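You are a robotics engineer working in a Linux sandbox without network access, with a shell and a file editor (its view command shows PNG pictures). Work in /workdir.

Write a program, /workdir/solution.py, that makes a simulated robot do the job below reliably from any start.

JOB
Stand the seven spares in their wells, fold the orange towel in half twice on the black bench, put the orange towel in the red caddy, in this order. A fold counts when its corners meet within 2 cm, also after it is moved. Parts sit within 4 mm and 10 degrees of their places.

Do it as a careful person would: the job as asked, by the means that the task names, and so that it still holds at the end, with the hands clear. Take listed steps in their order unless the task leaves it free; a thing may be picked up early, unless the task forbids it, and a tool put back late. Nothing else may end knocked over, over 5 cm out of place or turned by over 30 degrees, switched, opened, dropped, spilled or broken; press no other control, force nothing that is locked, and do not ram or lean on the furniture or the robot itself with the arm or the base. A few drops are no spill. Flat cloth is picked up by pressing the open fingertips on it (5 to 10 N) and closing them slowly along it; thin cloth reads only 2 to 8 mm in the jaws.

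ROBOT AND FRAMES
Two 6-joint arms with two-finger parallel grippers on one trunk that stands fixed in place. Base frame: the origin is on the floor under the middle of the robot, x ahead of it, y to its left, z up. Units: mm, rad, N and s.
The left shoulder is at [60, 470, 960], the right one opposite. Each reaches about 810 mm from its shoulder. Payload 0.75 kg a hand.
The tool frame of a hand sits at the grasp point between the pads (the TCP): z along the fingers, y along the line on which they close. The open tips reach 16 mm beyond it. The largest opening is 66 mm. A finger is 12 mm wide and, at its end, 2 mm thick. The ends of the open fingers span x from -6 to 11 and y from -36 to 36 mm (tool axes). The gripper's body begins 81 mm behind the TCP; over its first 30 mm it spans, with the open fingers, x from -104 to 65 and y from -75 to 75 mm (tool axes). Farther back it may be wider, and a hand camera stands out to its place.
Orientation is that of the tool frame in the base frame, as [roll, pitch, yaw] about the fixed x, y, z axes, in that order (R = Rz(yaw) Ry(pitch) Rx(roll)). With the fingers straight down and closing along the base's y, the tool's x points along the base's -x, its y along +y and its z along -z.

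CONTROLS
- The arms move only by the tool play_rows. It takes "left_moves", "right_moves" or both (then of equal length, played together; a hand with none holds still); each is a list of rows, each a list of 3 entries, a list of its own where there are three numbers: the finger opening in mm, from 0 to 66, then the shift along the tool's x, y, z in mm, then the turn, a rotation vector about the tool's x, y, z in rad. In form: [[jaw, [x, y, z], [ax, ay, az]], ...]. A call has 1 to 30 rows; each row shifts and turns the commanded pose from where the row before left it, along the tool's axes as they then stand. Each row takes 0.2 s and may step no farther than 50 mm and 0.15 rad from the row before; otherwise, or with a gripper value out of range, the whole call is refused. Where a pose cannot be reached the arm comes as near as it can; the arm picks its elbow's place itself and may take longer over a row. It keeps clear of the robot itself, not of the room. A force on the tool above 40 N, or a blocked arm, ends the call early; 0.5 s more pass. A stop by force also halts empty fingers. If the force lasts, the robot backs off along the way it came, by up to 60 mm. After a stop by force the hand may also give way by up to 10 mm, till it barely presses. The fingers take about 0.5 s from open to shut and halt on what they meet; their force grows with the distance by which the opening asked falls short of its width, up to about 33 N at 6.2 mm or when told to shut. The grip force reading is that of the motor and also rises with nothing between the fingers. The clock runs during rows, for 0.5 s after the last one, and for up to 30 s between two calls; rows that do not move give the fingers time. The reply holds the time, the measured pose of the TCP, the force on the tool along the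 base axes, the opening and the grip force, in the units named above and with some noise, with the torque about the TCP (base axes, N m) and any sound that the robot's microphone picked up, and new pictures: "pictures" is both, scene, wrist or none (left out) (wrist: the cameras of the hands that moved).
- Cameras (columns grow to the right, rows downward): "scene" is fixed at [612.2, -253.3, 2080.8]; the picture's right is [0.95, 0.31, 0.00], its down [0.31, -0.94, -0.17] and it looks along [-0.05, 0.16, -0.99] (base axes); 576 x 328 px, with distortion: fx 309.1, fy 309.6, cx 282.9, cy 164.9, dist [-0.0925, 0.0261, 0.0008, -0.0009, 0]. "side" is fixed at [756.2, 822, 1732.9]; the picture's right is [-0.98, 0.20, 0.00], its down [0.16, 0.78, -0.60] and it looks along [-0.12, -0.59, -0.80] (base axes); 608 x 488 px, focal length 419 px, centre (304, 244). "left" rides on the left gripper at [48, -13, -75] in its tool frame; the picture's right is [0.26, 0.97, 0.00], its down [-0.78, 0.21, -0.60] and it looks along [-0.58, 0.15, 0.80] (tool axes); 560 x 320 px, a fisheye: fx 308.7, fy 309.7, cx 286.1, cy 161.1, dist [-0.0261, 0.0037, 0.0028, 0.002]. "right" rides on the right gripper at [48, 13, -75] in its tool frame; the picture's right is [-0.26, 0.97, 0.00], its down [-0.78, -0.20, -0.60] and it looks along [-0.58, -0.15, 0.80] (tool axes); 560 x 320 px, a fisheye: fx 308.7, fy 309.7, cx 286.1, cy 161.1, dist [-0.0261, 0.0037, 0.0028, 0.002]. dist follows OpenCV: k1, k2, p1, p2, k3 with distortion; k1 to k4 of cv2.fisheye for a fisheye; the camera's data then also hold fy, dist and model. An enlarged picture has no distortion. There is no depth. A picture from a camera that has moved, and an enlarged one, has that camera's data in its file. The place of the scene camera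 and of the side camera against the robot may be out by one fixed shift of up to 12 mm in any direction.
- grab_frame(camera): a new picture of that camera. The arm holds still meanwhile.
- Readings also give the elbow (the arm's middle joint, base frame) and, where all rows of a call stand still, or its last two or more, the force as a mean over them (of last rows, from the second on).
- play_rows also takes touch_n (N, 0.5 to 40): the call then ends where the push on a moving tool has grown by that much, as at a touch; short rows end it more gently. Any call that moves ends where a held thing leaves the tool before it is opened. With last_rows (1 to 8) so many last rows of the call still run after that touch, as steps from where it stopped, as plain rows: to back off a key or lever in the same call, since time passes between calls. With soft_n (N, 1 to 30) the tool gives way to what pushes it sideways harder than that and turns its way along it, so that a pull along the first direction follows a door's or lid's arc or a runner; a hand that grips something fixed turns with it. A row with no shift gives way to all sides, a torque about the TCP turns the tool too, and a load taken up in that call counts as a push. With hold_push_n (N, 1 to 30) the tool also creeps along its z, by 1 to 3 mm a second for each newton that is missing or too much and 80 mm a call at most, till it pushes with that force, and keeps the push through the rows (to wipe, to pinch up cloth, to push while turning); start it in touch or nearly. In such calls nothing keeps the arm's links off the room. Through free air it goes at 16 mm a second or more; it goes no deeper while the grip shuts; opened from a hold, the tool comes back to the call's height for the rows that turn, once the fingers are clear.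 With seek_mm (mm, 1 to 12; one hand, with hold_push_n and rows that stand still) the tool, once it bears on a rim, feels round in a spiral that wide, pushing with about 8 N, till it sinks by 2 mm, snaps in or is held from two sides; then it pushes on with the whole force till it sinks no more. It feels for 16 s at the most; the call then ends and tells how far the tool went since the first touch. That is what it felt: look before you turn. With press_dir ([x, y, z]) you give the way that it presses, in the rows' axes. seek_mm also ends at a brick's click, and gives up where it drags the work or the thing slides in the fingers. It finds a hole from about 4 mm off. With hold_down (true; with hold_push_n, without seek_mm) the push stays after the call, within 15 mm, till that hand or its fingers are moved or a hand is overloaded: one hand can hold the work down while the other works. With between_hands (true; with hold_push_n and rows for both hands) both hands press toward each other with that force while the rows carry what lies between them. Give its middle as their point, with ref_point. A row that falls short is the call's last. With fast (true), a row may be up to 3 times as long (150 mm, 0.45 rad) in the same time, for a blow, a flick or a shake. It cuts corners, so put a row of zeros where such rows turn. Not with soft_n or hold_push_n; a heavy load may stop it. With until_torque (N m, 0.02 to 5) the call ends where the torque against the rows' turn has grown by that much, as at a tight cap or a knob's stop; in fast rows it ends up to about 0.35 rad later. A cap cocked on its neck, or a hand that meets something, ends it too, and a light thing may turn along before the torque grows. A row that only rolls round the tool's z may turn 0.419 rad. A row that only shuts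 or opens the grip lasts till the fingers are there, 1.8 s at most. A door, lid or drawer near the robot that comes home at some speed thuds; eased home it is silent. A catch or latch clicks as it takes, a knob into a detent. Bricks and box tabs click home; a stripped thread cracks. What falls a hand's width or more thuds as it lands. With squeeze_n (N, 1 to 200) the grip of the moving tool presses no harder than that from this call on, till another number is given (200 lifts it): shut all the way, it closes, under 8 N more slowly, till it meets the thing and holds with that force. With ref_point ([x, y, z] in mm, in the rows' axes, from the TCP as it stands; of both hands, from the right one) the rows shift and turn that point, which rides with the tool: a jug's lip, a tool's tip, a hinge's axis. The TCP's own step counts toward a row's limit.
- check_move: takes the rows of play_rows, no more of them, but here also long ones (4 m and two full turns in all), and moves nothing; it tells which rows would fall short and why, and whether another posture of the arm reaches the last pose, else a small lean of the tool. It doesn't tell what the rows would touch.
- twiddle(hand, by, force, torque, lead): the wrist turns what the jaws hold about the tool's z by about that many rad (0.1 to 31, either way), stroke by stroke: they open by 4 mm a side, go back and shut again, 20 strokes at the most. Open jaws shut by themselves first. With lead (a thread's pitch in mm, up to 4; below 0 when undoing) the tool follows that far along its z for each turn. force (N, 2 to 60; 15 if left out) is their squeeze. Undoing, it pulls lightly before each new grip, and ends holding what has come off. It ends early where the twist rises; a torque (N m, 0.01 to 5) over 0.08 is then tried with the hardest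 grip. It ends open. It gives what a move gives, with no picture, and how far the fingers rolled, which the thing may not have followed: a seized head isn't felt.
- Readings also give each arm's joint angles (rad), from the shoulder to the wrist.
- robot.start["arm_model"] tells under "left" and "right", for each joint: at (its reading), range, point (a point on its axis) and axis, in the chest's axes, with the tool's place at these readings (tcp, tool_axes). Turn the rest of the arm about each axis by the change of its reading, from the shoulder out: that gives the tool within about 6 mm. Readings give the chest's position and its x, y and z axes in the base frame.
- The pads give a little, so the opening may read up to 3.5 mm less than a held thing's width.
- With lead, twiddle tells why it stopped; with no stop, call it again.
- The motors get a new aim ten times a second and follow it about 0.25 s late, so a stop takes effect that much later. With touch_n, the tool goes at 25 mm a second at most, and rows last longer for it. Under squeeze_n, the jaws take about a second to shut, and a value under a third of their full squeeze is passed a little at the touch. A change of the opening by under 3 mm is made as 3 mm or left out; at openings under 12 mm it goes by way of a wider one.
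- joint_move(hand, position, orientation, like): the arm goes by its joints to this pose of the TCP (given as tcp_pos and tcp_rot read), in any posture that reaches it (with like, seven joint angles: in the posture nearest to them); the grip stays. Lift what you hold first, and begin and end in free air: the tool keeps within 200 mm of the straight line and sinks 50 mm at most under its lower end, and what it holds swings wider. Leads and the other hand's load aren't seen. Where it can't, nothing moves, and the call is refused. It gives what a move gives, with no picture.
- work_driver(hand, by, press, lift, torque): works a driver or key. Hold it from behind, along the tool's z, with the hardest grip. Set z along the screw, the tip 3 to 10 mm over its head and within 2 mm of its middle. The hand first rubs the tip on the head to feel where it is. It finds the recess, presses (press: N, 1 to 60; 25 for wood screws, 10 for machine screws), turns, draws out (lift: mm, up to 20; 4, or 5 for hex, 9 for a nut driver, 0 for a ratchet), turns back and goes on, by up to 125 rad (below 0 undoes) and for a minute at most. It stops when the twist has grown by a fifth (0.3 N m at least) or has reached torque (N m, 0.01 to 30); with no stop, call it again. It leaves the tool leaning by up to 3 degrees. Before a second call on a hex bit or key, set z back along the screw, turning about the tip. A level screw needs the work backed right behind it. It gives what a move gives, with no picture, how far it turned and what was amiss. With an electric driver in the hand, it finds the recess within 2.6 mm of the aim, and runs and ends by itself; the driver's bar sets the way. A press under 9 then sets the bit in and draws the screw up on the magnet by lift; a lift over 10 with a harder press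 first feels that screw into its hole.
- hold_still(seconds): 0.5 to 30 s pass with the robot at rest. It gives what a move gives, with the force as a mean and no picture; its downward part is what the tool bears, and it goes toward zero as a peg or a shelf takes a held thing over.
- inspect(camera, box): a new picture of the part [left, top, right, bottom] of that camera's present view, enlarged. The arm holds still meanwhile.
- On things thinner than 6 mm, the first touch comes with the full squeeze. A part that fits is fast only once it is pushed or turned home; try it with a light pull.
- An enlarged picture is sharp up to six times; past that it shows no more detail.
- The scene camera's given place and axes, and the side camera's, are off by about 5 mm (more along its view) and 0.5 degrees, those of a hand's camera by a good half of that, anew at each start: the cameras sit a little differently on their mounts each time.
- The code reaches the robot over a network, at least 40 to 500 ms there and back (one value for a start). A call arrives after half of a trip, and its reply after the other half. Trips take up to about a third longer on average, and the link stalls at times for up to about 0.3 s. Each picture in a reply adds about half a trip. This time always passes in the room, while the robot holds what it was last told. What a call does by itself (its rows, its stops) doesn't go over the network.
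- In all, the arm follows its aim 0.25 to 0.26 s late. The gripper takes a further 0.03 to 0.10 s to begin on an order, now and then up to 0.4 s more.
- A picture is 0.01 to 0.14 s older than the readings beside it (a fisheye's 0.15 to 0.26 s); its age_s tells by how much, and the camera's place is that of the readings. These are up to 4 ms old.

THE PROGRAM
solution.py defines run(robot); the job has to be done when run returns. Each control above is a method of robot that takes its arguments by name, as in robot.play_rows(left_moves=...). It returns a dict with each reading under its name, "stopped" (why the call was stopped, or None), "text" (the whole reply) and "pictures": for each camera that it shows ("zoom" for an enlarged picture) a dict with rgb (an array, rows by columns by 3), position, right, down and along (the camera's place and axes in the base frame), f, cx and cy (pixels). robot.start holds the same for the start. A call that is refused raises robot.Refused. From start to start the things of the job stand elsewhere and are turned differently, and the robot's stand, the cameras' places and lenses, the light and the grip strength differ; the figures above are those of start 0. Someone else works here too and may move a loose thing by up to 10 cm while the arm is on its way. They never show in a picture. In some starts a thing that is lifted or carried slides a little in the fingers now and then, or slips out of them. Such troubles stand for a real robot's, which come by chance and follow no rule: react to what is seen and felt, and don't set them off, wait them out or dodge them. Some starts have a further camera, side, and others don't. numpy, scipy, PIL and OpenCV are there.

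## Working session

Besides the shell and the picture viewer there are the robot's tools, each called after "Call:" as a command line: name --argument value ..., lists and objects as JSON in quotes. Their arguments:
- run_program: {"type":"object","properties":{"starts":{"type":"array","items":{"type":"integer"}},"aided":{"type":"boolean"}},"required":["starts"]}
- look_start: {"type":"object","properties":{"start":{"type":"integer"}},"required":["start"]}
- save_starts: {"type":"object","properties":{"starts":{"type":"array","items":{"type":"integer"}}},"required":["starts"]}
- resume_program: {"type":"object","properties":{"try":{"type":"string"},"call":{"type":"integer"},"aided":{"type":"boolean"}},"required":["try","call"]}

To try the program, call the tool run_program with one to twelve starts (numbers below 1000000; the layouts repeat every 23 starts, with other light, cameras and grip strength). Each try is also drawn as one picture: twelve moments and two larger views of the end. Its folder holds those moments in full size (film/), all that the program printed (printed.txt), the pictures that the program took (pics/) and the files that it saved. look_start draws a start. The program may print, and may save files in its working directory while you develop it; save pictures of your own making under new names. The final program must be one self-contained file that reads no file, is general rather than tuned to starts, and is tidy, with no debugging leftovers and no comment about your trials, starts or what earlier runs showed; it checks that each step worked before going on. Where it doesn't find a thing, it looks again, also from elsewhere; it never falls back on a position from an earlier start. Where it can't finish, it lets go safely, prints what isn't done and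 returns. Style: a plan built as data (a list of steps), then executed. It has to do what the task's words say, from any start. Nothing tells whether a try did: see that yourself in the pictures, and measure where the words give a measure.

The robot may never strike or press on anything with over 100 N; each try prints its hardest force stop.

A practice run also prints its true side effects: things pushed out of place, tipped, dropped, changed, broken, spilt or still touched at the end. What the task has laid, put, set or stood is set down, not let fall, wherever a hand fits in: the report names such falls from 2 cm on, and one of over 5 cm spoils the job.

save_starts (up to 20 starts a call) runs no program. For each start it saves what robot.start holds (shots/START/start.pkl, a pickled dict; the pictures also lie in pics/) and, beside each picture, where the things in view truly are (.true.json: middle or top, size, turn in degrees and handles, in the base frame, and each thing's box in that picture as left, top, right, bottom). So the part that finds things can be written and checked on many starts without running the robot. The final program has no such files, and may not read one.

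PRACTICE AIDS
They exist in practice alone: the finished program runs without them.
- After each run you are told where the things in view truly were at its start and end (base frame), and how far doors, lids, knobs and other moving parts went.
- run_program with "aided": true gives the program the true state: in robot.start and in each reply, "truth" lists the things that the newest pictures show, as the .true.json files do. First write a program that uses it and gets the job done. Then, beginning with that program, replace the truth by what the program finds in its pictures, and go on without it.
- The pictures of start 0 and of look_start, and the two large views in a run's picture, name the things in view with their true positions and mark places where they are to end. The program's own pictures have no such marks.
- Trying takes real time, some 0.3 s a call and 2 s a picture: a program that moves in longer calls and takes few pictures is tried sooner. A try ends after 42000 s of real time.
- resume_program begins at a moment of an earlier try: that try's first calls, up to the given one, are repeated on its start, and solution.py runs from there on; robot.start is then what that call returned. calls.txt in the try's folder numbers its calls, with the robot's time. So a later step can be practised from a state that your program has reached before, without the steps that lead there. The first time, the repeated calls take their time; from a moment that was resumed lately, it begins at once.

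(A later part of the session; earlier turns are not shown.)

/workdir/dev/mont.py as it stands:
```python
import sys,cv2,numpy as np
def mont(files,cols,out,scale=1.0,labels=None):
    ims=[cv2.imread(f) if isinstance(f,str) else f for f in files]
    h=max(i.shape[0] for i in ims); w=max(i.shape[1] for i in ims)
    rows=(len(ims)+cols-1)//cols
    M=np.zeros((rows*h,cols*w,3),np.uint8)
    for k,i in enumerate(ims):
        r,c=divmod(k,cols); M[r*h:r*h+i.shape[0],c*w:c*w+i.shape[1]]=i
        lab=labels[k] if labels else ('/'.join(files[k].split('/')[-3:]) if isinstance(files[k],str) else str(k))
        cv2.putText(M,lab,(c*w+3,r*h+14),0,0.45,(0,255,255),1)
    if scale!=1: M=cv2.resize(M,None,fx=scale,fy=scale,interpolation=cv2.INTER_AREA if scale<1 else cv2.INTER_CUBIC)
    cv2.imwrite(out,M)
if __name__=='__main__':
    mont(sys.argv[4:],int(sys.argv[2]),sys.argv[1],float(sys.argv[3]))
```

```bash
cd /workdir && cat dev/x_base.py dev/y1.py && cat dev/sh3.py && cat src/50_kinematics.py
```

```text
import pickle, time, os
LOG=[]
class Rec:
    def __init__(s,robot):
        s.r=robot; s.start=robot.start; s.last=robot.start; s.Refused=robot.Refused
        LOG.append(('start',{},s.strip(robot.start)))
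    def strip(s,d):
        o=dict(d); o['pictures']={c:{k:(cv2.imencode('.png',v[...,::-1])[1] if k=='rgb' else v) for k,v in p.items()} for c,p in (d.get('pictures') or {}).items()}
        return o
    def __getattr__(s,n):
        f=getattr(s.r,n)
        def g(**k):
            t=time.time(); d=f(**k); o=s.strip(d); o['wall']=time.time()-t; LOG.append((n,k,o))
            if 'left_tcp_pos' in d: s.last=d
            return d
        return g
def save(): pickle.dump(LOG,open('log.pkl','wb'))
def tag(**k): LOG[-1][2].update(k)
def rpose(d,h): return Pose(d[h+'_tcp_pos'],Rotation.from_euler('xyz',d[h+'_tcp_rot']).as_matrix())
def xtool(yaw,tilt=0,side=0):
    return about_z(yaw)@turn([side,0,0])@turn([0,-tilt,0])@np.diag([-1.,1,-1])
def xrows(a,b,jaw,step=40,astep=0.12):
    w=turn_of(a.R.T@b.R)
    n=int(max(1,np.ceil(length(b.p-a.p)/step),np.ceil(length(w)/astep)))
    out=[];R=a.R
    for i in range(n):
        out.append([float(jaw),(R.T@(b.p-a.p)/n).tolist(),(w/n).tolist()]); R=R@turn(w/n)
    return out
class X:
    def __init__(s,r,h): s.r=r; s.h=h; s.c=rpose(r.last,h); s.jaw=66
    def go(s,T,still=2,step=40,**k):
        rows=xrows(s.c,T,s.jaw,step)+[[s.jaw,[0,0,0],[0,0,0]]]*still
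        while len(rows)>30: s.r.play_rows(**{s.h+'_moves':rows[:30]}); rows=rows[30:]
        d=s.r.play_rows(**{s.h+'_moves':rows},**k); s.c=T; tag(cmd=(s.h,T.p,T.R)); return d
    def jm(s,T):
        d=s.r.joint_move(hand=s.h,position=T.p.tolist(),orientation=Rotation.from_matrix(T.R).as_euler('xyz').tolist()); s.c=T; tag(cmd=(s.h,T.p,T.R)); return d
def xzoom(r,cam,view,P,rad):
    px=view.pixels(np.array(P,float)); h=rad*view.focal[0]/length(np.array(P)-view.pose.p)
    b=[px[0]-h,px[1]-h,px[0]+h,px[1]+h]
    b=[int(round(np.clip(v,0,m))) for v,m in zip(b,list(view.size)*2)]
    try: return r.inspect(camera=cam,box=b)
    except r.Refused as e: print('refused',b,e)
def truths(d): return {t['name']+('T' if 'top' in t else ''):t for t in d.get('truth',[])}
import warnings; warnings.filterwarnings("ignore",message="Gimbal")
def fmt(a):
    if isinstance(a,Pose): return fmt(a.p)+fmt(np.degrees(Rotation.from_matrix(a.R).as_euler('xyz')))
    if isinstance(a,(float,np.floating)): return '%.2f'%a
    if isinstance(a,np.ndarray): return np.array2string(a,precision=1,suppress_small=True,max_line_width=200).replace('\n','')
    if isinstance(a,(list,tuple)): return '('+' '.join(fmt(x) for x in a)+')'
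    return str(a)
def note(*a):
    n=sum(1 for x in LOG if x[0] not in('start','check_move'))
    NOTES.append('[%d] '%n+' '.join(fmt(x) for x in a))
NOTES=[]
def save():
    pickle.dump(LOG,open('log.pkl','wb')); open('notes.txt','w').write('\n'.join(NOTES)+'\n')
TN={'grease pot':'grease pot','descaler bottle':'small descaler bottle','thermostat carton':'yellow thermostat carton','drain valve':'drain valve','anode rod':'anode rod','sealant stick':'sealant stick','lamp carton':'blue lamp carton'}
def tspare(T,n):
    t=T[TN[n]]; return Pose(t['centre'][:2]+[t['foot_top_z'][0]],about_z(np.radians(t['yaw']+90)))
_wp=Rig.with_pose
def _wp2(self,view,arm):
    v=_wp(self,view,arm); tag(vpose=(v.pose.p,v.pose.R),arm=arm and arm.name,tool=arm and (arm.pose.p,arm.pose.R),width=arm and arm.width,bench=self.survey.bench if 'bench' in self.survey.blocks else None); return v
Rig.with_pose=_wp2
import types,io
class _P(pickle.Pickler):
    def persistent_id(s,o):
        if isinstance(o,Rec): return 'ROBOT'
        if isinstance(o,(type,types.FunctionType)) and globals().get(o.__name__) is o: return o.__name__
def ncalls(): return BASE[0]+sum(1 for x in LOG if x[0] not in('start','check_move'))
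BASE=[0]
def checkpoint(w,label=''):
    n=ncalls()
    with open(f'ck{n}.pkl','wb') as f: _P(f).dump(w)
    note('CHECKPOINT',n,label)
def restore(r,run,n):
    class U(pickle.Unpickler):
        def persistent_load(s,i): return r if i=='ROBOT' else globals()[i]
    w=U(open(f'/workdir/runs/{run}/ck{n}.pkl','rb')).load(); BASE[0]=n
    for k,v in vars(Workplace(types.SimpleNamespace(start=start_of(run)))).items(): vars(w).setdefault(k,v)
    return w
def start_of(run):
    d=dict(pickle.load(open('/workdir/shots/0/start.pkl','rb'))); return d
def note(*a): NOTES.append('[%d] '%ncalls()+' '.join(fmt(x) for x in a))
def show(w,p,rad=100):
    if globals().get('SHOW') and 'side' in w.rig.lenses: xzoom(w.rig.robot,'side',w.rig.lenses['side'],p,rad); tag(what='show')
_ft=find_towel
def find_towel(w):
    v=_ft(w); globals().get('SHOW')==2 and tag(what='show'); t=truths(LOG[-1][2]).get('orange towel')
    if t and (t['lies_open']<.94 or len(w.seated)==7):
        c=np.array(t['own_corners']); note('TRUE',(c-[0,0,w.bench]).astype(int).tolist(),t['lies_open'],'gaps',[round(length((c[i]-c[j])[:2])) for i,j in((0,1),(2,3),(1,2),(0,3),(0,2),(1,3))])
    return v
def peek(w,arm,rad=70):
    if globals().get('SHOW'):
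        show(w,arm.pose(UP*16),rad); tr(w,arm); w.rig.look(arm); tag(what='show')
def tr(w,arm=None):
    t=truths(LOG[-1][2]).get('orange towel')
    if t and arm: note('true in tool',arm.pose.inverse()(t['own_corners']).round().astype(int).tolist(),arm.width)
    elif t:
        c=np.array(t['own_corners']); note('true',(c-[0,0,w.bench]).astype(int).tolist(),t['lies_open'],'gaps',[round(length((c[i]-c[j])[:2])) for i,j in((0,1),(2,3),(1,2),(0,3),(0,2),(1,3))])
def variant(*V):
    f='/workdir/dev/counter'; i=int(open(f).read()); open(f,'w').write(str(i+1)); globals().update(V[i%len(V)]); note('VARIANT',V[i%len(V)])
def by_clock(table):
    """pick the run dir whose checkpoint matches the resumed state"""
    def f(robot):
        import glob
        for d in sorted(glob.glob('/workdir/runs/%s_*'%table[0])):
            for l in open(d+'/notes.txt').read().split('STEP ')[table[1]:table[1]+1]:
                m=re.search(r'CHECKPOINT (\d+)',l)
                if m and d.endswith('start%d'%table[2][int(open('/workdir/dev/counter').read())%len(table[2])]):
                    i=int(open('/workdir/dev/counter').read()); open('/workdir/dev/counter','w').write(str(i+1))
                    note('RESUMED',d,m[1]); return os.path.basename(d),int(m[1]),table[1]
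    return f
import traceback
def run(robot):
    r=Rec(robot)
    try:
        first=0
        if globals().get("VARIANTS"): variant(*VARIANTS)
        if globals().get('RESUME'):
            run_,n,first=RESUME(robot) if callable(RESUME) else RESUME; w=restore(r,run_,n)
        else: w=Workplace(r)
        for step in PLAN[first:globals().get('UPTO',99)]:
            t=time.time(); c=time.process_time(); note('STEP',step.what)
            try: carry_out(w,step)
            except Unfinished as e: note('UNFINISHED',e); print('UNFINISHED',step.what,e); break
            rough=w.roughness; w.roughness=None; checkpoint(w,'%.0fs'%(time.time()-t)); w.roughness=rough
    except Exception: note(traceback.format_exc()); print(traceback.format_exc()[-90:])
    finally: save()
"""sh3.py run:start:a:b ... [cams]  : 'show' pictures of several runs"""
from lib import *
ims=[];lab=[]
args=[a for a in sys.argv[1:] if ':' in a]; opt=[a for a in sys.argv[1:] if ':' not in a]
W=int(opt[1]) if opt[1:] else 400
for a in args:
    run,s,lo,hi=a.split(':'); L=load(run,s)
    for n,nm,k,o in numbered(L):
        if int(lo)<=n<=int(hi) and o['pictures'] and nm!='start' and (o.get('what')=='show' if not opt or opt[0]=='show' else k.get('camera') in opt[0]):
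            im=dec(list(o['pictures'].values())[0])['rgb'][...,::-1]; f=min(W/im.shape[1],W*.7/im.shape[0]); ims.append(cv2.resize(im,None,fx=f,fy=f,interpolation=cv2.INTER_AREA)); lab.append(f"{run}/{s} {n} {k.get('camera')}")
print(len(ims)); mont(ims[:30],1600//W,'/workdir/view/a.png',labels=lab)
# ---------------------------------------------------------------- arm kinematics

class Linkage:
    """The geometry of one arm: waist, shoulder, elbow and a three-axis wrist."""

    def __init__(self, model, chest):
        joints = [i for i, (low, high) in enumerate(model["range"]) if high > low]
        undo, points, axes = Pose(chest), [], []
        for i in joints:
            point, axis = np.array(model["point"][i]), unit(model["axis"][i])
            points.append(undo(point))
            axes.append(np.round(undo.R @ axis))
            back = turn(-axis * model["at"][i])
            undo = undo * Pose(point - back @ point, back)
        self.joints, self.points = joints, np.array(points)
        self.signs, self.axes = np.sum(axes, axis=1), np.abs(axes)
        self.limits = np.sort(np.array(model["range"])[joints] * self.signs[:, None])
        self.tcp = undo(model["tcp"])
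        self.shoulder = self.points[1]
        self.upper = self.points[2] - self.points[1]
        self.fore = length(self.points[4] - self.points[2])
        self.hand = length(self.tcp - self.points[4])
        self.span = length(self.upper) + self.fore

    def chain(self, q):
        """The tool's pose, and each joint's place and axis, at these joint angles."""
        pose, points, axes = Pose(), [], []
        for point, axis, angle in zip(self.points, self.axes, q):
            points.append(pose(point))
            axes.append(pose.R @ axis)
            R = turn(axis * angle)
            pose = pose * Pose(point - R @ point, R)
        return pose * Pose(self.tcp), np.array(points), np.array(axes)

    def forward(self, q):
        return self.chain(q)[0]

    def jacobian(self, q, point=None):
        pose, points, axes = self.chain(q)
        return np.vstack([np.cross(axes, (pose.p if point is None else point) - points).T, axes.T])

    def inverse(self, pose):
        """Joint angles for a tool pose, with the elbow up and the wrist bent downward."""
        wrist = pose.p - self.hand * pose.R[:, 2] - self.shoulder
        upper, slant = length(self.upper), math.atan2(self.upper[0], self.upper[2])
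        far = float(np.clip(length(wrist), 60.0, self.span - 2))
        bend = math.acos((far ** 2 - upper ** 2 - self.fore ** 2) / (2 * upper * self.fore))
        lift = math.atan2(self.fore * math.sin(bend), upper + self.fore * math.cos(bend))
        waist, elbow = heading(wrist), bend + slant
        shoulder = math.atan2(length(wrist[:2]), wrist[2]) - lift - slant
        W = (about_z(waist) @ turn([0, shoulder + elbow, 0])).T @ pose.R
        return np.array([waist, shoulder, elbow, math.atan2(W[1, 2], W[0, 2]),
                         math.acos(np.clip(W[2, 2], -1, 1)), math.atan2(W[2, 1], -W[2, 0])])

    def ease(self, pose):
        """How far the pose is from the limits of the arm, in rad; negative where it can't be held well."""
        q = self.inverse(pose)
        stretch = (self.span - 8 - length(pose.p - self.hand * pose.R[:, 2] - self.shoulder)) / 100
        return float(min(np.min(q - self.limits[:, 0]) - 0.12, np.min(self.limits[:, 1] - q) - 0.12,
                         q[4] - 0.2, 1.9 - abs(q[3]), stretch))
```

```bash
cd /workdir && for d in $(ls -d runs/06[0-8]*); do echo "${d##*/} $(( ${d##*start} % 23 )) $(grep -E 'pressed|pinched' $d/notes.txt | sed 's/  */ /g' | cut -d' ' -f2- | tr '\n' ' ' | cut -c1-170)"; done | grep pinched | tail -60
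```

```text
060_start121 6 pressed ([-0.4 1.2 3.4] [-0.6 -0.2 2.6]) pinched (([-2.6 4.7 3.4] 4.00) ([-3. -4.2 2.4] 4.00)) 
060_start122 7 pressed ([-0.5 0.4 3.3] [-0.7 0.4 2.8]) pinched (([-1.4 2.4 3.4] 4.00) ([-1.8 -2.6 2.4] 4.30)) 
060_start125 10 pressed ([ 0.4 -0.7 3.4] [-1.5 -0.6 1.7]) pinched (([-2.2 3.3 3.4] 4.10) ([-4.1 -6.4 1.5] 4.10)) 
060_start127 12 pressed ([ 0.3 -0.7 1.8] [ 2.6 -0.1 3. ]) pinched (([-1.1 1.9 1.7] 3.90) ([ 2.1 -1.1 2.8] 3.50)) 
060_start129 14 pressed ([ 1.3 -0. 2.5] [-1.1 0.4 1.9]) pinched (([-0.9 4.1 2.5] 4.30) ([-6.3 -8.8 1.7] 4.30)) 
060_start131 16 pressed ([-3.2 2.2 3.3] [ 0.5 -0.5 2.6]) pinched (([-5.7 3.3 3.3] 3.80) ([-1.5 -5.9 2.5] 4.20)) 
060_start133 18 pressed ([ 1.8 -0.4 2.1] [-0.3 -1.6 2.6]) pinched (([0.8 6.4 1.9] 4.10) ([-4.3 -5.6 2.8] 4.10)) 
060_start5 5 pressed ([-0.4 0.4 4.2] [-1.5 -1.3 2.2]) pinched (([-1.4 2. 4.2] 3.90) ([-2.3 -1.6 2.3] 3.70)) 
060_start50 4 pressed ([ 0.4 -0.3 3. ] [ 1. -1.2 2.1]) pinched (([-1.8 3.3 2.6] 3.50) ([-1.7 -6.1 1.9] 3.80)) 
061_start127 12 pressed ([-1.5 -2.3 1.9] [ 1.3 -0.9 2.8]) pinched (([-2.7 0.7 1.9] 3.90) ([ 1.1 -3.4 2.9] 3.90)) 
062_start127 12 pressed ([-0.4 1.2 1.8] [0.5 0.5 2.5]) pinched (([-2.5 4. 1.7] 3.90) ([-1.2 -2. 2.2] 8.20)) 
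064_start127 12 pressed ([-1.1 -0.5 2.1] [-1.2 -0.1 2.7]) pinched (([-1.6 1.5 1.5] 3.90) ([-1.6 -2.7 2.7] 3.90)) 
064_start131 16 pressed ([-1.9 -1.5 2.9] [ 0.6 -1.3 2.5]) pinched (([-4.1 1.4 3.1] 4.00) ([ 0.3 -4.1 2. ] 3.80)) 
064_start140 2 pressed ([-1.9 0.8 2.5] [-0.2 0.7 2.7]) pinched (([-6.4 5.5 3. ] 4.00) ([-3.3 -5.2 2.4] 4.20)) 
064_start141 3 pressed ([-3.4 2.9 2.9] [0.2 0.6 2.3]) pinched (([-4.8 1.6 3. ] 4.20) ([-1.2 -3.3 1.8] 4.40)) 
064_start146 8 pressed ([-0.4 -2.8 2.4] [-0.1 0.3 4.3]) pinched (([-3.1 3.2 2.5] 7.50) ([-4.1 -6.6 4.7] 4.50)) 
064_start147 9 pressed ([-0.2 0.7 1.9] [ 0.2 -2.1 2.4]) pinched (([-1.6 1.6 1.8] 4.10) ([-3.2 -9.5 2.7] 4.30)) 
064_start149 11 pressed ([-0.6 0.7 2.8] [-0.2 0.5 0.8]) pinched (([-1.8 2.5 2.8] 4.00) ([-1.4 -3.6 1.3] 4.30)) 
064_start47 1 pressed ([-0.7 1.4 2.3] [ 0.4 -0.7 1.8]) pinched (([-1.2 2.8 2.3] 3.90) ([-0.4 -2. 1.8] 3.90)) 
064_start5 5 pressed ([1.3 0. 4.5] [ 1. -0.3 2.2]) pinched (([0.1 0.5 4.4] 3.70) ([ 0.2 -2.9 2. ] 4.60)) 
067_start138 0 pressed ([ 0.3 -0.8 1.1] [ 1. -1. 2.3]) pinched (([-2.1 4.3 1.2] 4.60) ([-1.1 -8.5 2.2] 4.30)) 
067_start151 13 pressed ([ 0.9 -1.2 1.7] [ 0.3 -1.5 2.4]) pinched (([-1.5 4.9 1.8] 4.60) ([-4. -8.9 3.1] 4.30)) 
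067_start153 15 pressed ([-0. -0.4 2.2] [-1.9 2.1 3.2]) pinched (([-1.1 1.3 2. ] 4.10) ([-4. -1.8 3. ] 4.30)) 
067_start155 17 pressed ([ 0. -0.6 3.7] [-0.8 -1.8 3.1]) pinched (([0. 0.7 4. ] 4.20) ([-2.6 -5.1 2.9] 4.60)) 
067_start157 19 pressed ([1. 0.7 0.7] [-0.1 -1.5 2.5]) pinched (([-0.2 5.2 0.4] 4.10) ([-0.6 -2.1 2.4] 4.30)) 
067_start158 20 pressed ([-0.3 4.1 2.3] [-1.7 -0. 1.9]) pinched (([-1. 3.6 2.5] 4.00) ([-2.4 -1.8 1.8] 4.00)) 
067_start160 22 pressed ([-0.4 -0.3 3.2] [-0.5 0.6 2.8]) pinched (([-3.4 6.8 3.1] 3.80) ([-3.7 -5.8 2.3] 4.10)) 
068_start144 6 pressed ([ 3. -2. 2.4] [0.4 1. 2.8]) pinched (([1. 5.2 2.6] 4.10) ([-1.9 -3.5 2.4] 4.10)) 
068_start152 14 pressed ([-0.9 1.4 3.4] [ 0.1 -0.9 2. ]) pinched (([-1. 2.1 3.4] 4.30) ([-0.8 -2.9 2.1] 4.50)) 
068_start156 18 pressed ([ 0.4 -0.4 2.2] [ 0.2 -1.3 2.8]) pinched (([-1. 5.8 2. ] 4.00) ([-3.1 -4.1 2.7] 4.60)) 
068_start162 1 pressed ([-1.1 0.9 2.8] [ 0.3 -0.5 3.1]) pinched (([-2. 1.8 2.7] 4.10) ([-1.5 -3. 2.8] 4.30)) 
068_start164 3 pressed ([-0.2 0.2 3.5] [2.3 2.1 2. ]) pinched (([-2.1 2.8 3.5] 3.90) ([-1.4 -4.2 1.6] 4.20)) 
068_start165 4 pressed ([-0.4 3.7 1.7] [-5.7 -7.7 -1.7]) pinched (([-2.2 7. 2.3] 7.80) ([-10.2 -21.7 6.6] 0.00)) pressed ([-5.4 -7.4 -1.5]) pinched (([ -6.7 -10.4 0.9] 1.90)) pressed ([
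068_start168 7 pressed ([0.7 0.5 2.6] [ 0.9 -0.5 2.5]) pinched (([0.2 2.4 2.6] 3.70) ([-0.9 -3.5 2.2] 4.00)) 
068_start171 10 pressed ([ 0.6 -0.9 2.5] [0.2 1.1 2.1]) pinched (([-0.5 1.1 2.7] 4.20) ([-1.9 -5.3 2.1] 4.20)) 
068_start173 12 pressed ([-1.7 -0.7 2.5] [ 0.3 -0.9 2.7]) pinched (([-3.4 3.2 2.5] 3.80) ([-0.2 -1.7 2.7] 4.60)) 
068_start177 16 pressed ([-3.5 1.2 2.8] [0.2 0.2 2.1]) pinched (([-7.8 8.1 2.7] 4.00) ([-1.3 -6.7 2.2] 4.00)) 
```

```bash
cd /workdir && ls runs/068_start165 | head -40; ls runs/068_start165/film; cd dev && python3 sh3.py 068:165:508:548 "scene right left" 520
```

```text
calls.txt
ck110.pkl
ck171.pkl
ck238.pkl
ck3.pkl
ck303.pkl
ck34.pkl
ck365.pkl
ck428.pkl
ck488.pkl
ck508.pkl
ck6.pkl
film
film.png
log.pkl
notes.txt
pics
printed.txt
solution.py
00_0s.png
01_48s.png
02_91s.png
03_145s.png
04_216s.png
05_291s.png
06_423s.png
07_510s.png
08_597s.png
09_706s.png
10_799s.png
11_888s.png
7
```

View /workdir/view/a.png

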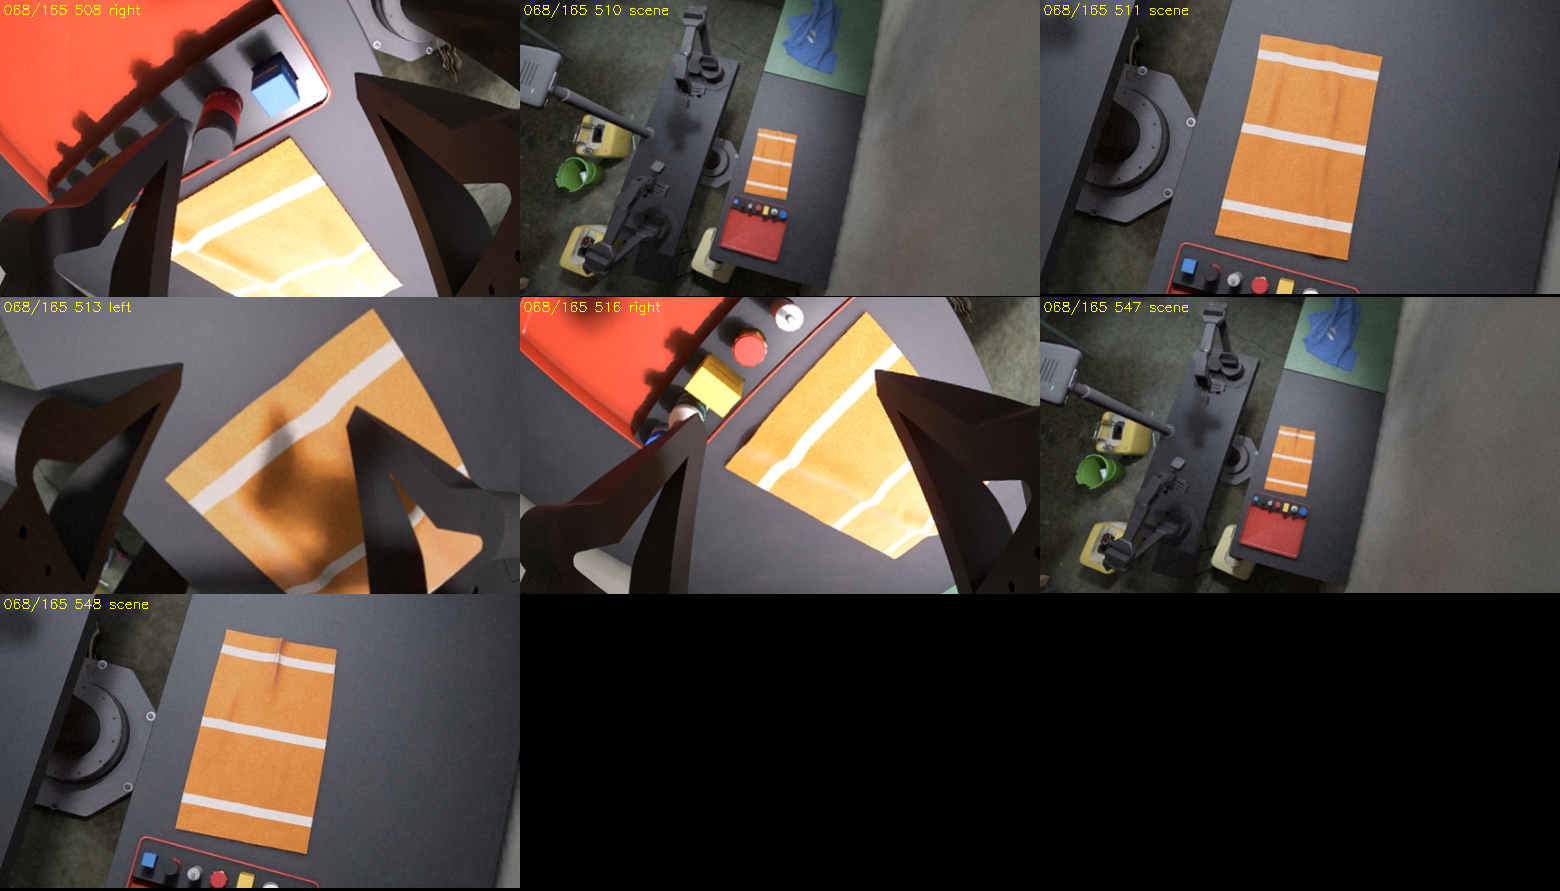

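```bash
cd /workdir && cat src/84_hops.py src/40_fingers.py src/80_scene.py
```

```text
# ---------------------------------------------------------------- planning how to carry a spare

FINGER_GAP = 8.0
STAND = np.array([130.0, 200.0, -125.0])  # the front, side and top of the robot's stand, from a shoulder
Hop = collections.namedtuple("Hop", "cost arm name grasp start goal")


def obstacles(work, but=None):
    """Points on the caddy and on the spares."""
    rack = [(x, y, RACK_TOP) for x in np.arange(-165, 166, 7.5) for y in np.arange(RACK_EDGE, CADDY_HALF[1], 7.5)]
    corners = np.column_stack([CORNER_SIGNS * CADDY_HALF, np.full(4, CADDY_RIM)])
    rim = [line_edge(corners[i - 1], corners[i], 6)[0] for i in range(4)]
    things = [pose(SPARES[name].spots[0]) for name, pose in work.spares.items() if name != but]
    return np.concatenate([work.caddy(np.concatenate([rack, *rim]))] + things)


def clearance(work, arm, tool, boxes, points):
    """How far a hand at this pose stays from the points, the bench, the towel's wrinkles and the robot's stand."""
    corners = tool(box_corners(boxes))
    stand = np.max((corners - arm.link.shoulder) * [1, np.sign(arm.link.shoulder[1]), 1] - STAND, axis=1)
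    near = np.all((points > corners.min(axis=0) - 25) & (points < corners.max(axis=0) + 25), axis=1)
    height = corners[:, 2].min() - work.bench
    if height < 30 and work.towel.depth(corners[corners[:, 2] < work.bench + height + 5]).max() > -10:
        height = max(height - 10, min(height - 5, -2))
    return min(box_gap(boxes, tool.inverse()(points[near])), stand.min(), height + 3)


def width_in(shape, grasp):
    """How wide the spare is where the fingers pass it."""
    if not shape.round:
        return 2 * float(np.abs(grasp.R[:2, 1]) @ shape.half)
    return 2 * max(max(band[2:4]) for band in shape.bands if band[1] > grasp.p[2] - 17)


def jaw_for(shape, grasp):
    return min(OPEN, width_in(shape, grasp) + 2 * FINGER_GAP)


def awkwardness(work, arm, tool, boxes, points):
    """The cost of working at this pose; infinite where the arm can't take it or the hand doesn't fit."""
    if abs(tool.R[2, 1]) > 0.3 or tool.R[2, 2] > -0.1 or arm.ease(tool) < 0:
        return np.inf
    ease, spin = arm.ease(tool, arm.raised(tool, 90)), arm.polar(tool)[5]
    room = clearance(work, arm, tool, boxes, points) if ease >= 0 and abs(spin) < 2.4 else 0
    lean = math.acos(min(-tool.R[2, 2], 1)) + 2 * abs(tool.R[2, 1])
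    return np.inf if room < 1 else 10 * max(0.12 - ease, 0) + 0.2 * spin ** 2 + 8 / min(room, 20) + lean * (1.5 * lean + 0.5)


def twins(shape, pose, any_turn=False):
    """The poses, turned about its own axis, in which a spare looks the same."""
    count = 24 if shape.round or any_turn else 4 if shape.half[0] == shape.half[1] else 2
    return [pose * Pose(R=about_z(2 * math.pi * i / count)) for i in range(count)]


def grasps(work, shape, pose):
    """Ways to hold a spare that rests at this pose, as poses of the tool in the spare's axes, each with a cost."""
    upright = pose.R[2, 2] > 0.8
    pitches = range(0, 81, 10) if upright else range(-170, 181, 10)
    sides = [0] if shape.round else [side * 90 + skew for side in range(len(set(shape.half))) for skew in (0, -20, 20)]
    holds = [(shape.grip_height if upright else shape.height * (0.6 + 0.25 * pose.R[2, 2]), 0, 0.0)]
    holds += [(shape.height - 8, 0, 2.0), (shape.height - 8, 9, 4.0)] if upright else [
        (holds[0][0], 8, 0.5), (holds[0][0], 12, 2.5), (shape.grip_height, 8, 0.5)]
    for (height, short, cost), pitch, side in itertools.product(holds, np.radians(pitches), np.radians(sides)):
        grasp = Pose(UP * height, hand_axes(side, level(side) * pitch)) * Pose(-UP * short)
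        yield grasp, cost + 10 * abs(wrap(side, math.pi / 2))


def plan_hop(work, name, goals, arms=None):
    """The easiest way to take a spare to one of these poses, or None."""
    shape, points, best = SPARES[name], obstacles(work, name), None
    starts = twins(shape, work.spares[name])
    for arm, (grasp, cost) in itertools.product(arms or work.arms, grasps(work, shape, work.spares[name])):
        boxes, ends = hand_boxes(jaw_for(shape, grasp)), []
        for poses in (starts, goals):
            if cost < (best.cost if best else np.inf):
                costs = [awkwardness(work, arm, pose * grasp, boxes, points) for pose in poses]
                cost += min(costs)
                ends.append(poses[int(np.argmin(costs))])
        if cost < (best.cost if best else np.inf):
            best = Hop(cost, arm, name, grasp, *ends)
    return best


def free_spot(work, name, arms, radius):
    """A flat place to put a spare down, clear of the others and about this far from each of these arms."""
    places = places_in_reach(work, 8.0)
    on_towel = work.towel.depth(places)
    cost = np.max([np.abs(arm.radius(places) - radius) for arm in arms], axis=0) / 70
    cost += 6 * ramp(work.top.depth(places), 80, 20) + 6 * ramp(np.abs(on_towel), 42, 26)
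    cost += 8 * ramp(Outline.rectangle(work.caddy, 2 * CADDY_HALF).depth(places), -90, -30)
    cost[on_towel > 0] += 5 * work.roughness(places[on_towel > 0])
    for other, pose in work.spares.items():
        cost += 6 * (other != name) * ramp(np.linalg.norm(places - SPARES[other].middle(pose), axis=1), 150, 50)
    for spot in work.bad_spots:
        cost += 2 * ramp(np.linalg.norm(places - spot, axis=1), 60, 20)
    return Pose(places[np.argmin(cost)])


def next_hop(work, name):
    """The next carry on a spare's way to its well: into it, to where both arms reach, or to a handier stance."""
    shape, pose, arms = SPARES[name], work.spares[name], work.arms
    upright = pose.R[2, 2] > 0.8
    direct = plan_hop(work, name, twins(shape, seat_of(work.caddy, name))) if upright else None
    relay = free_spot(work, name, arms, 560 if len(arms) > 1 else 470)
    if direct and (direct.cost < 6 or length(relay.p - pose.p) < 60):
        return direct
    hop = plan_hop(work, name, twins(shape, relay, any_turn=True) if shape.round else handy_turns(work, shape, relay))
    for arm in arms:
        hop = hop or direct or plan_hop(work, name, twins(shape, free_spot(work, name, [arm], 450), True), [arm])
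    for arm in arms:
        spot = free_spot(work, name, [arm], 430)
        spot = spot * Pose(R=about_z(heading(arm.outward(spot.p))))
        lying = [spot * Pose(R=about_z(angle)) * rest for angle in np.arange(6) * math.pi / 3
                 for rest in shape.stances["lying"]]
        hop = hop or (None if upright else plan_hop(work, name, sum((twins(shape, goal) for goal in lying), []), [arm]))
    return hop


def handy_turns(work, shape, spot):
    """A carton's poses on a spot with a side about square to the arm that serves the rack."""
    bearing = heading(rack_arm(work).outward(spot.p))
    return [spot * Pose(R=about_z(bearing + quarter * math.pi / 2 + skew)) for quarter in range(4) for skew in (0, -0.2, 0.2)]


def rack_arm(work):
    return min(work.arms, key=lambda arm: arm.radius(work.caddy.p))


# ---------------------------------------------------------------- the gripper's shape

FINGER_SECTIONS = np.array([  # z, least x, greatest x, thickness; tool axes
    [16.5, -5, 5, 2], [2, -6, 10, 6], [-13, -8, 14.5, 11], [-28, -10, 18.5, 17],
    [-43, -12, 23, 23], [-49, -13, 29, 24], [-57, -14, 31, 24], [-66, -15, 28, 24], [-81, -17, 28, 24]])


def finger_shade(view, camera, width, margin):
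    """Mask of the pixels that the fingers hide; camera is the camera's pose in the tool's axes."""
    mask, to_camera = np.zeros(view.rgb.shape[:2], np.uint8), camera.inverse()
    for side in (-1, 1):
        rings = [[(x, side * (width / 2 + y), z) for x in (low, high) for y in (0, thick)]
                 for z, low, high, thick in FINGER_SECTIONS]
        for near, far in zip(rings, rings[1:]):
            pixels = np.clip(view.lens(to_camera(near + far)), -8000, 8000)
            cv2.fillConvexPoly(mask, cv2.convexHull(np.round(pixels).astype(np.int32)), 1)
    size = 2 * int(round(margin * view.focal[0] / 100)) + 1
    return cv2.dilate(mask, cv2.getStructuringElement(cv2.MORPH_ELLIPSE, (size, size)))


def hand_boxes(jaw):
    """The fingers, the gripper's body, its camera and the wrist, as least and greatest corners in the tool's axes."""
    boxes = [((-104, -75, -115), (65, 75, -81)), ((25, -35, -90), (66, 35, -62)), ((-70, -70, -270), (70, 70, -115))]
    sections = np.column_stack([np.interp(np.arange(0, 8.1, 0.5), np.arange(9), column) for column in FINGER_SECTIONS.T])
    for near, far in zip(sections, sections[1:]):
        _, low, high, thick = (near + far) / 2
        for y in (jaw / 2, -jaw / 2 - thick):
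            boxes.append(((low, y, far[0]), (high, y + thick, near[0])))
    return np.array(boxes, float)


def box_corners(boxes):
    return np.concatenate([boxes[:, pick, [0, 1, 2]] for pick in itertools.product((0, 1), repeat=3)])


def box_gap(boxes, points):
    """The least distance of these points from the boxes; negative where one is inside."""
    if len(points) == 0:
        return np.inf
    beyond = np.maximum(boxes[:, 0] - points[:, None], points[:, None] - boxes[:, 1])
    return float(np.min(np.linalg.norm(np.maximum(beyond, 0), axis=2) + np.minimum(beyond.max(axis=2), 0)))


# ---------------------------------------------------------------- the workplace

class Workplace:
    """What is known of the bench and the things on it."""

    def __init__(self, robot):
        self.rig = Rig(robot)
        self.survey, self.arms = self.rig.survey, self.rig.arms
        self.caddy_key = self.top = self.towel = self.roughness = None
        self.spares, self.seated = {}, set()
        self.verified = set()  # the spares that were told from the others from close by
        self.misses, self.bad_spots = [], []
        self.hop = self.held = None
        self.attempt, self.dice = 0, np.random.default_rng(0)
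        self.hem = self.lower_end = None  # from the top layer's end to its stripe; where the lower layers end

    @property
    def bench(self):
        return self.survey.bench

    @property
    def caddy(self):
        return self.survey.landmark(self.caddy_key)

    def dither(self, size):
        """Nothing at a step's first try, and something of about this size at later ones, so that they differ."""
        return self.dice.uniform(-size, size) * min(self.attempt, 3)


def caddy_corners(pose):
    return pose(np.column_stack([CORNER_SIGNS * CADDY_HALF, np.full(4, CADDY_RIM / 2)]))


def find_caddy(work):
    """Finds the caddy, and by it the bench's height, from overhead."""
    rig = work.rig
    for _ in range(3):
        rig.park(*rig.arms)
        for rough in spot_caddy(rig.look())[:3]:
            view = rig.zoom(caddy_corners(rough), margin=30)
            ray = np.append(unit(rough.p - view.pose.p), np.zeros(3))
            fit = fit_caddy(view, rough, np.column_stack([loose(6, 6, 0, 0.01, 0.03), 40 * ray]))
            if fit.score > 0.45 - 0.02 * len(work.seated):
                work.caddy_key = work.survey.new_landmark(fit.pose)
                work.survey.add(work.caddy_key, fit)
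                return
    raise Unfinished("the red caddy was not found")


def check_caddy(work):
    """Looks from overhead whether the caddy is still in its place, and finds it anew if not."""
    work.rig.park(*work.rig.arms)
    fit = Fit(work.rig.zoom(caddy_corners(work.caddy), margin=30), caddy_edges, work.caddy, loose(3, 3, spin=0.01))
    if fit.score < 0.25 or fit.strain > 1.5:
        note("caddy moved", fit.score, fit.strain)
        find_caddy(work)


def find_bench(work):
    """Finds the bench's top, which arms reach it, and the towel on it."""
    work.top = spot_bench(work.rig.look(), work.caddy)
    work.arms = [arm for arm in work.rig.arms if work.top.depth(arm.link.shoulder) > -600]
    find_towel(work)


def find_towel(work):
    """Finds the towel's outline from overhead, and how wrinkled it is where."""
    rig = work.rig
    for _ in range(3):
        rig.park(*rig.arms)
        work.top = Outline([at_height(corner, work.bench) for corner in work.top.corners])
        rough = spot_towel(rig.look(), work.top)
        if rough:
            view = rig.zoom(rough.corners, margin=60)
            work.towel = towel = spot_towel(view, work.top) or rough
            work.roughness = lambda points: roughness(view, towel, points)
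            tag(what="towel", corners=towel.corners)
            note("towel", towel.corners[:, :2].ravel(), towel.length, towel.widths, towel.misfit)
            return view
    raise Unfinished("the orange towel was not found")


def sight_caddy(work, view):
    """Fits the caddy in a picture and, where that works, improves the calibration by it."""
    fit = fit_caddy(view, work.caddy, work.survey.freedom(view, work.caddy.p, work.caddy_key))
    good = fit.score > 0.45 and fit.share > 0.12 and fit.strain < 6
    note("caddy", view.source[0], fit.score, fit.share, fit.strain, good)
    if good:
        work.survey.add(work.caddy_key, fit)
    return good


def aimed(arm, eye, target, roll=0.0):
    """The tool pose that puts the hand's camera at eye with the target showing between the fingertips."""
    sight = arm.mount.R @ unit([0.0, -0.2, 1.0])
    wanted = unit(target - eye)
    R = hand_axes(heading(wanted))
    axis = np.cross(R @ sight, wanted)
    R = turn(wanted * roll) @ turn(unit(axis) * math.asin(length(axis))) @ R
    return Pose(eye - R @ arm.mount.p, R)


def calibration_pose(work, arm, target, steepest):
    """The reachable view of a target that tells most about the arm, or else the one that looks down most steeply."""
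    survey, bearing = work.survey, heading(target - arm.link.shoulder)
    best = (-np.inf, None)
    for swing, radius, height, roll in itertools.product(
            (-0.9, -0.45, 0, 0.45, 0.9), (220, 330, 440, 540), (230, 320, 410), (-0.7, 0, 0.7)):
        eye = at_height(arm.link.shoulder + radius * level(bearing + swing), work.bench + height)
        pose = aimed(arm, eye, target, roll)
        steepness = height / length(target - eye)
        if arm.ease(pose) < 0.1 or steepness < 0.38 or not in_free_air(work, arm, pose):
            continue
        slope = survey.slope((arm.name, arm.link.inverse(pose), arm.mount), eye)[:, :survey.blocks["mount", "scene"].start]
        spread = slope @ survey.spread[:slope.shape[1], :slope.shape[1]] @ slope.T
        gain = np.linalg.slogdet(spread + survey.JITTER)[1] - length(target - eye) / 500
        best = max(best, (min(steepness, 0.85) - abs(roll) - abs(swing) if steepest else gain, pose), key=lambda b: b[0])
    return best[1]


def in_free_air(work, arm, pose):
    """Whether a hand at this pose is well clear of the bench's things, the robot's stand and the other arm's rest."""
    others = [other.rest_pose().p for other in work.rig.arms if other is not arm]
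    over_stand = pose.p[0] < 260 and abs(pose.p[1]) < 700
    return (pose.p[2] > work.bench + (200 if over_stand else 145) and length((pose.p - others[0])[:2]) > 330
            and length((pose.p - arm.link.shoulder)[:2]) > 200)


def calibrate(work, arm, count=6):
    """Looks at the caddy from several sides to learn the arm's joint offsets and its camera's mount."""
    rig, views, good = work.rig, [], 0
    while good < count and len(views) < count + 4:
        target = work.caddy([0, 60 - 7 * len(views), RACK_TOP])
        with contextlib.suppress(Mishap):
            rig.swing(arm, calibration_pose(work, arm, target, steepest=not views), rest=2)
        far = length(arm.pose.p - target) > 400
        views.append(rig.zoom(caddy_corners(work.caddy), arm, 40 if good else 90) if far else rig.look(arm))
        good += sight_caddy(work, views[-1])
    if sum(sight_caddy(work, work.survey.withdraw(view)) for view in views) < 4:
        raise Mishap(f"the {arm.name} hand's camera can't make out the caddy")


def calibrate_arms(work):
    check_caddy(work)
    for arm in sorted(work.arms, key=lambda arm: arm.radius(work.caddy.p)):
        calibrate(work, arm)
        work.rig.park(arm)
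```

```bash
cd /workdir && cat dev/lib.py; cat dev/t22.py | head -50; sed -n 1,60p src/35_spares.py
```

```text
import glob,pickle,json,sys,os
sys.path.insert(0,'/workdir/dev')
for _f in sorted(glob.glob('/workdir/src/*.py')): exec(compile(open(_f).read(),_f,'exec'))
from mont import mont
np.set_printoptions(precision=2,suppress=True,linewidth=170)
def dec(p):
    p=dict(p)
    if p['rgb'].ndim<3: p['rgb']=cv2.imdecode(p['rgb'],1)[...,::-1]
    return p
def rundir(run,s=None): return glob.glob(f'/workdir/runs/{int(run):03d}_'+('*' if s is None else f'start{s}'))[0]
def load(run,s=None): return pickle.load(open(rundir(run,s)+'/log.pkl','rb'))
def wr(n,rgb): cv2.imwrite('/workdir/view/'+n,np.ascontiguousarray(rgb[...,::-1]) if rgb.ndim==3 else rgb)
def rpose(d,h): return Pose(d[h+'_tcp_pos'],Rotation.from_euler('xyz',d[h+'_tcp_rot']).as_matrix())
def truths(L):
    T={}
    for n,k,o in L[:6]:
        for t in o.get('truth',[]): T.setdefault(t['name']+('T' if 'top' in t else ''),t)
    return T
def tcaddy(T):
    c=T['red caddyT']; return Pose(c['top'],about_z(np.radians(c['yaw']+90)))*Pose([0,36,-4])
def draw(v,P,col=(0,255,0),im=None,sc=1):
    if im is None: im=cv2.resize(v.rgb[...,::-1],None,fx=sc,fy=sc,interpolation=cv2.INTER_CUBIC)
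    for p in v.pixels(P):
        q=np.round((p+.5)*sc-.5).astype(int)
        if 0<=q[0]<im.shape[1] and 0<=q[1]<im.shape[0]: im[q[1]:q[1]+1+(sc<2),q[0]:q[0]+1+(sc<2)]=col
    return im
def note(*a): print(*a)
TN={'grease pot':'grease pot','descaler bottle':'small descaler bottle','thermostat carton':'yellow thermostat carton','drain valve':'drain valve','anode rod':'anode rod','sealant stick':'sealant stick','lamp carton':'blue lamp carton'}
def tspare(T,n):
    t=T[TN[n]]; return Pose(t['centre'][:2]+[t['foot_top_z'][0]],about_z(np.radians(t['yaw']+90)))
def lview(o):
    v=View(dec(list(o['pictures'].values())[0])); v.pose=Pose(*o['vpose']); v.source=(o['arm'] or 'scene',None,None)
    if o['arm']: v.hidden=finger_shade(v,Pose(*o['tool']).inverse()*v.pose,o['width'],2.5)
    return v
def shot(s):
    T={}
    for c in('scene','side','left','right'):
        f=f'/workdir/shots/{s}/pics/000_{c}.true.json'
        if os.path.exists(f):
            for t in json.load(open(f))['things']: T.setdefault(t['name']+('T' if 'top' in t else ''),t)
    return pickle.load(open(f'/workdir/shots/{s}/start.pkl','rb')),T
D26=[23,25,26,28,30,31,33,35,36,38]
def otruth(o): return {t['name']+('T' if 'top' in t else ''):t for t in o.get('truth',[])}
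def gauge(L):
    """true frame -> program's frame, by the caddy"""
    C=[o for n,k,o in L if 'caddy' in o][0]['caddy']; T=truths(L); t=tcaddy(T); return Pose(C[0]-t.p)
def starts(run): return sorted(int(d.split('start')[-1]) for d in glob.glob(f'/workdir/runs/{int(run):03d}_*'))
def numbered(L):
    n=-1
    for nm,k,o in L:
        n+=nm!='check_move'; yield n,nm,k,o
def crop(v,P,size=160,im=None,pad=50):
    px=v.pixels(P); w=int(min(np.ptp(px,axis=0).max()+pad,400))
    return cv2.resize(cv2.getRectSubPix(v.rgb[...,::-1].copy() if im is None else im,(w,w),tuple(map(float,np.clip((px.max(0)+px.min(0))/2,0,v.size-1)))),(size,size),interpolation=cv2.INTER_AREA)
def mosaics(L):
    grp=[]
    for n,nm,k,o in numbered(L+[('end',{},{})]):
        if nm=='inspect' and k['camera']=='scene' and o.get('what') in(None,'tile') and o.get('bench'): grp.append(o)
        elif grp:
            T={}
            for g in grp: T.update(otruth(g))
            yield n-1,grp,T; grp=[]
def disc(c,r,step):
    g=np.arange(-r,r+.1,step); return c+np.array([(x,y,0) for x in g for y in g if x*x+y*y<=r*r])
def stance_of(t): return 'standing' if t['tilt']<20 else 'lying' if 70<t['tilt']<110 else 'upside down' if t['tilt']>160 else None
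from lib import *
import time,types
def fake(s):
    st,T=shot(s); w=Workplace(types.SimpleNamespace(start=st)); c=tcaddy(T); w.caddy_key=w.survey.new_landmark(c)
    w.top=Outline.rectangle(c*Pose([136,359,0]),BENCH_SIZE); w.towel=Outline.around(np.array(T['orange towel']['corners']),c.R[:,0]); w.roughness=lambda p:0
    w.arms=[a for a in w.rig.arms if w.top.depth(a.link.shoulder)>-700]
    w.spares={n:tspare(T,n) for n in SPARES}; return w,T
if __name__=='__main__':
  for s in map(int,sys.argv[1:]) if sys.argv[1:] else range(23):
    w,T=fake(s); out=''; t=time.time()
    for n in SPARES:
        out+=' | '+n[:3]
        for i in range(4):
            h=next_hop(w,n)
            if not h: out+=' NONE'; w.spares[n]=seat_of(w.caddy,n); break
            out+=' %s%d:%.0f'%(h.arm.name[0],round(np.degrees(np.arccos(-h.grasp.R[2,2]))),h.cost); w.spares[n]=h.goal
            if length(h.goal.p-seat_of(w.caddy,n).p)<1: break
    print(s,'%.0fs'%(time.time()-t),out)
# ---------------------------------------------------------------- the spares
# A spare's axes: origin in the middle of its foot, z toward its top.

COLOURS = ("blue", "green", "red", "yellow", "pale", "grey")


class Shape:
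    """A spare's looks: edges to fit, and surface spots with their colours."""

    clearness = 1.0  # how much of its edges a picture shows
    buried = -1.0  # the height up to which a well hides it

    def in_well(self):
        shape = copy.copy(self)
        shape.buried = WELL_DEPTH + 1
        return shape

    def middle(self, pose):
        return pose(UP * self.height / 2)

    def top(self, pose):
        return float(pose(self.spots[0])[:, 2].max())

    def rests(self, stances):
        """Its poses on a level surface in these stances, turned every way that looks different."""
        poses = []
        for stance in stances:
            period = self.period(stance)
            count = max(1, int(round(period / math.radians(10 if stance == "lying" else 15))))
            poses += [Pose(R=about_z(period * i / count)) * pose for pose in self.stances[stance] for i in range(count)]
        return poses

    def facing(self, points, eye):
        """Which surface points the shape itself doesn't hide from the eye."""
        ray = points[:, None] + unit(eye - points)[:, None] * np.array([1, 2, 4, 7, 10, 14, 19, 25, 33, 44.0])[:, None]
        return ~self.inside(ray).any(axis=1) & (points[:, 2] > self.buried)

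    def edges(self, eye):
        points, tangents = joined([self.creases] + self.flanks(eye))
        shown = self.facing(points, eye)
        return points[shown], tangents[shown]

    def patches(self, eye):
        """The spots in sight, their normals, their colours and their shares of the outline's area."""
        points, areas, colours = self.spots
        share = np.maximum(np.sum(areas * unit(eye - points), axis=1), 0) * self.facing(points, eye)
        shown = share > 0
        return points[shown], unit(areas[shown]), colours[shown], share[shown] / share.sum()

    def lying(self, roll, lift):
        return Pose([-self.height / 2, 0, lift], turn([0, math.pi / 2, 0]) @ about_z(roll))


class Turned(Shape):
    """A round spare. Each band is (low z, high z, low radius, high radius, colour of its side, colour of its top)."""

    round = True

    def __init__(self, grip_height, *bands, clearness=1.0):
        self.bands, self.grip_height, self.clearness = bands, grip_height, clearness
```

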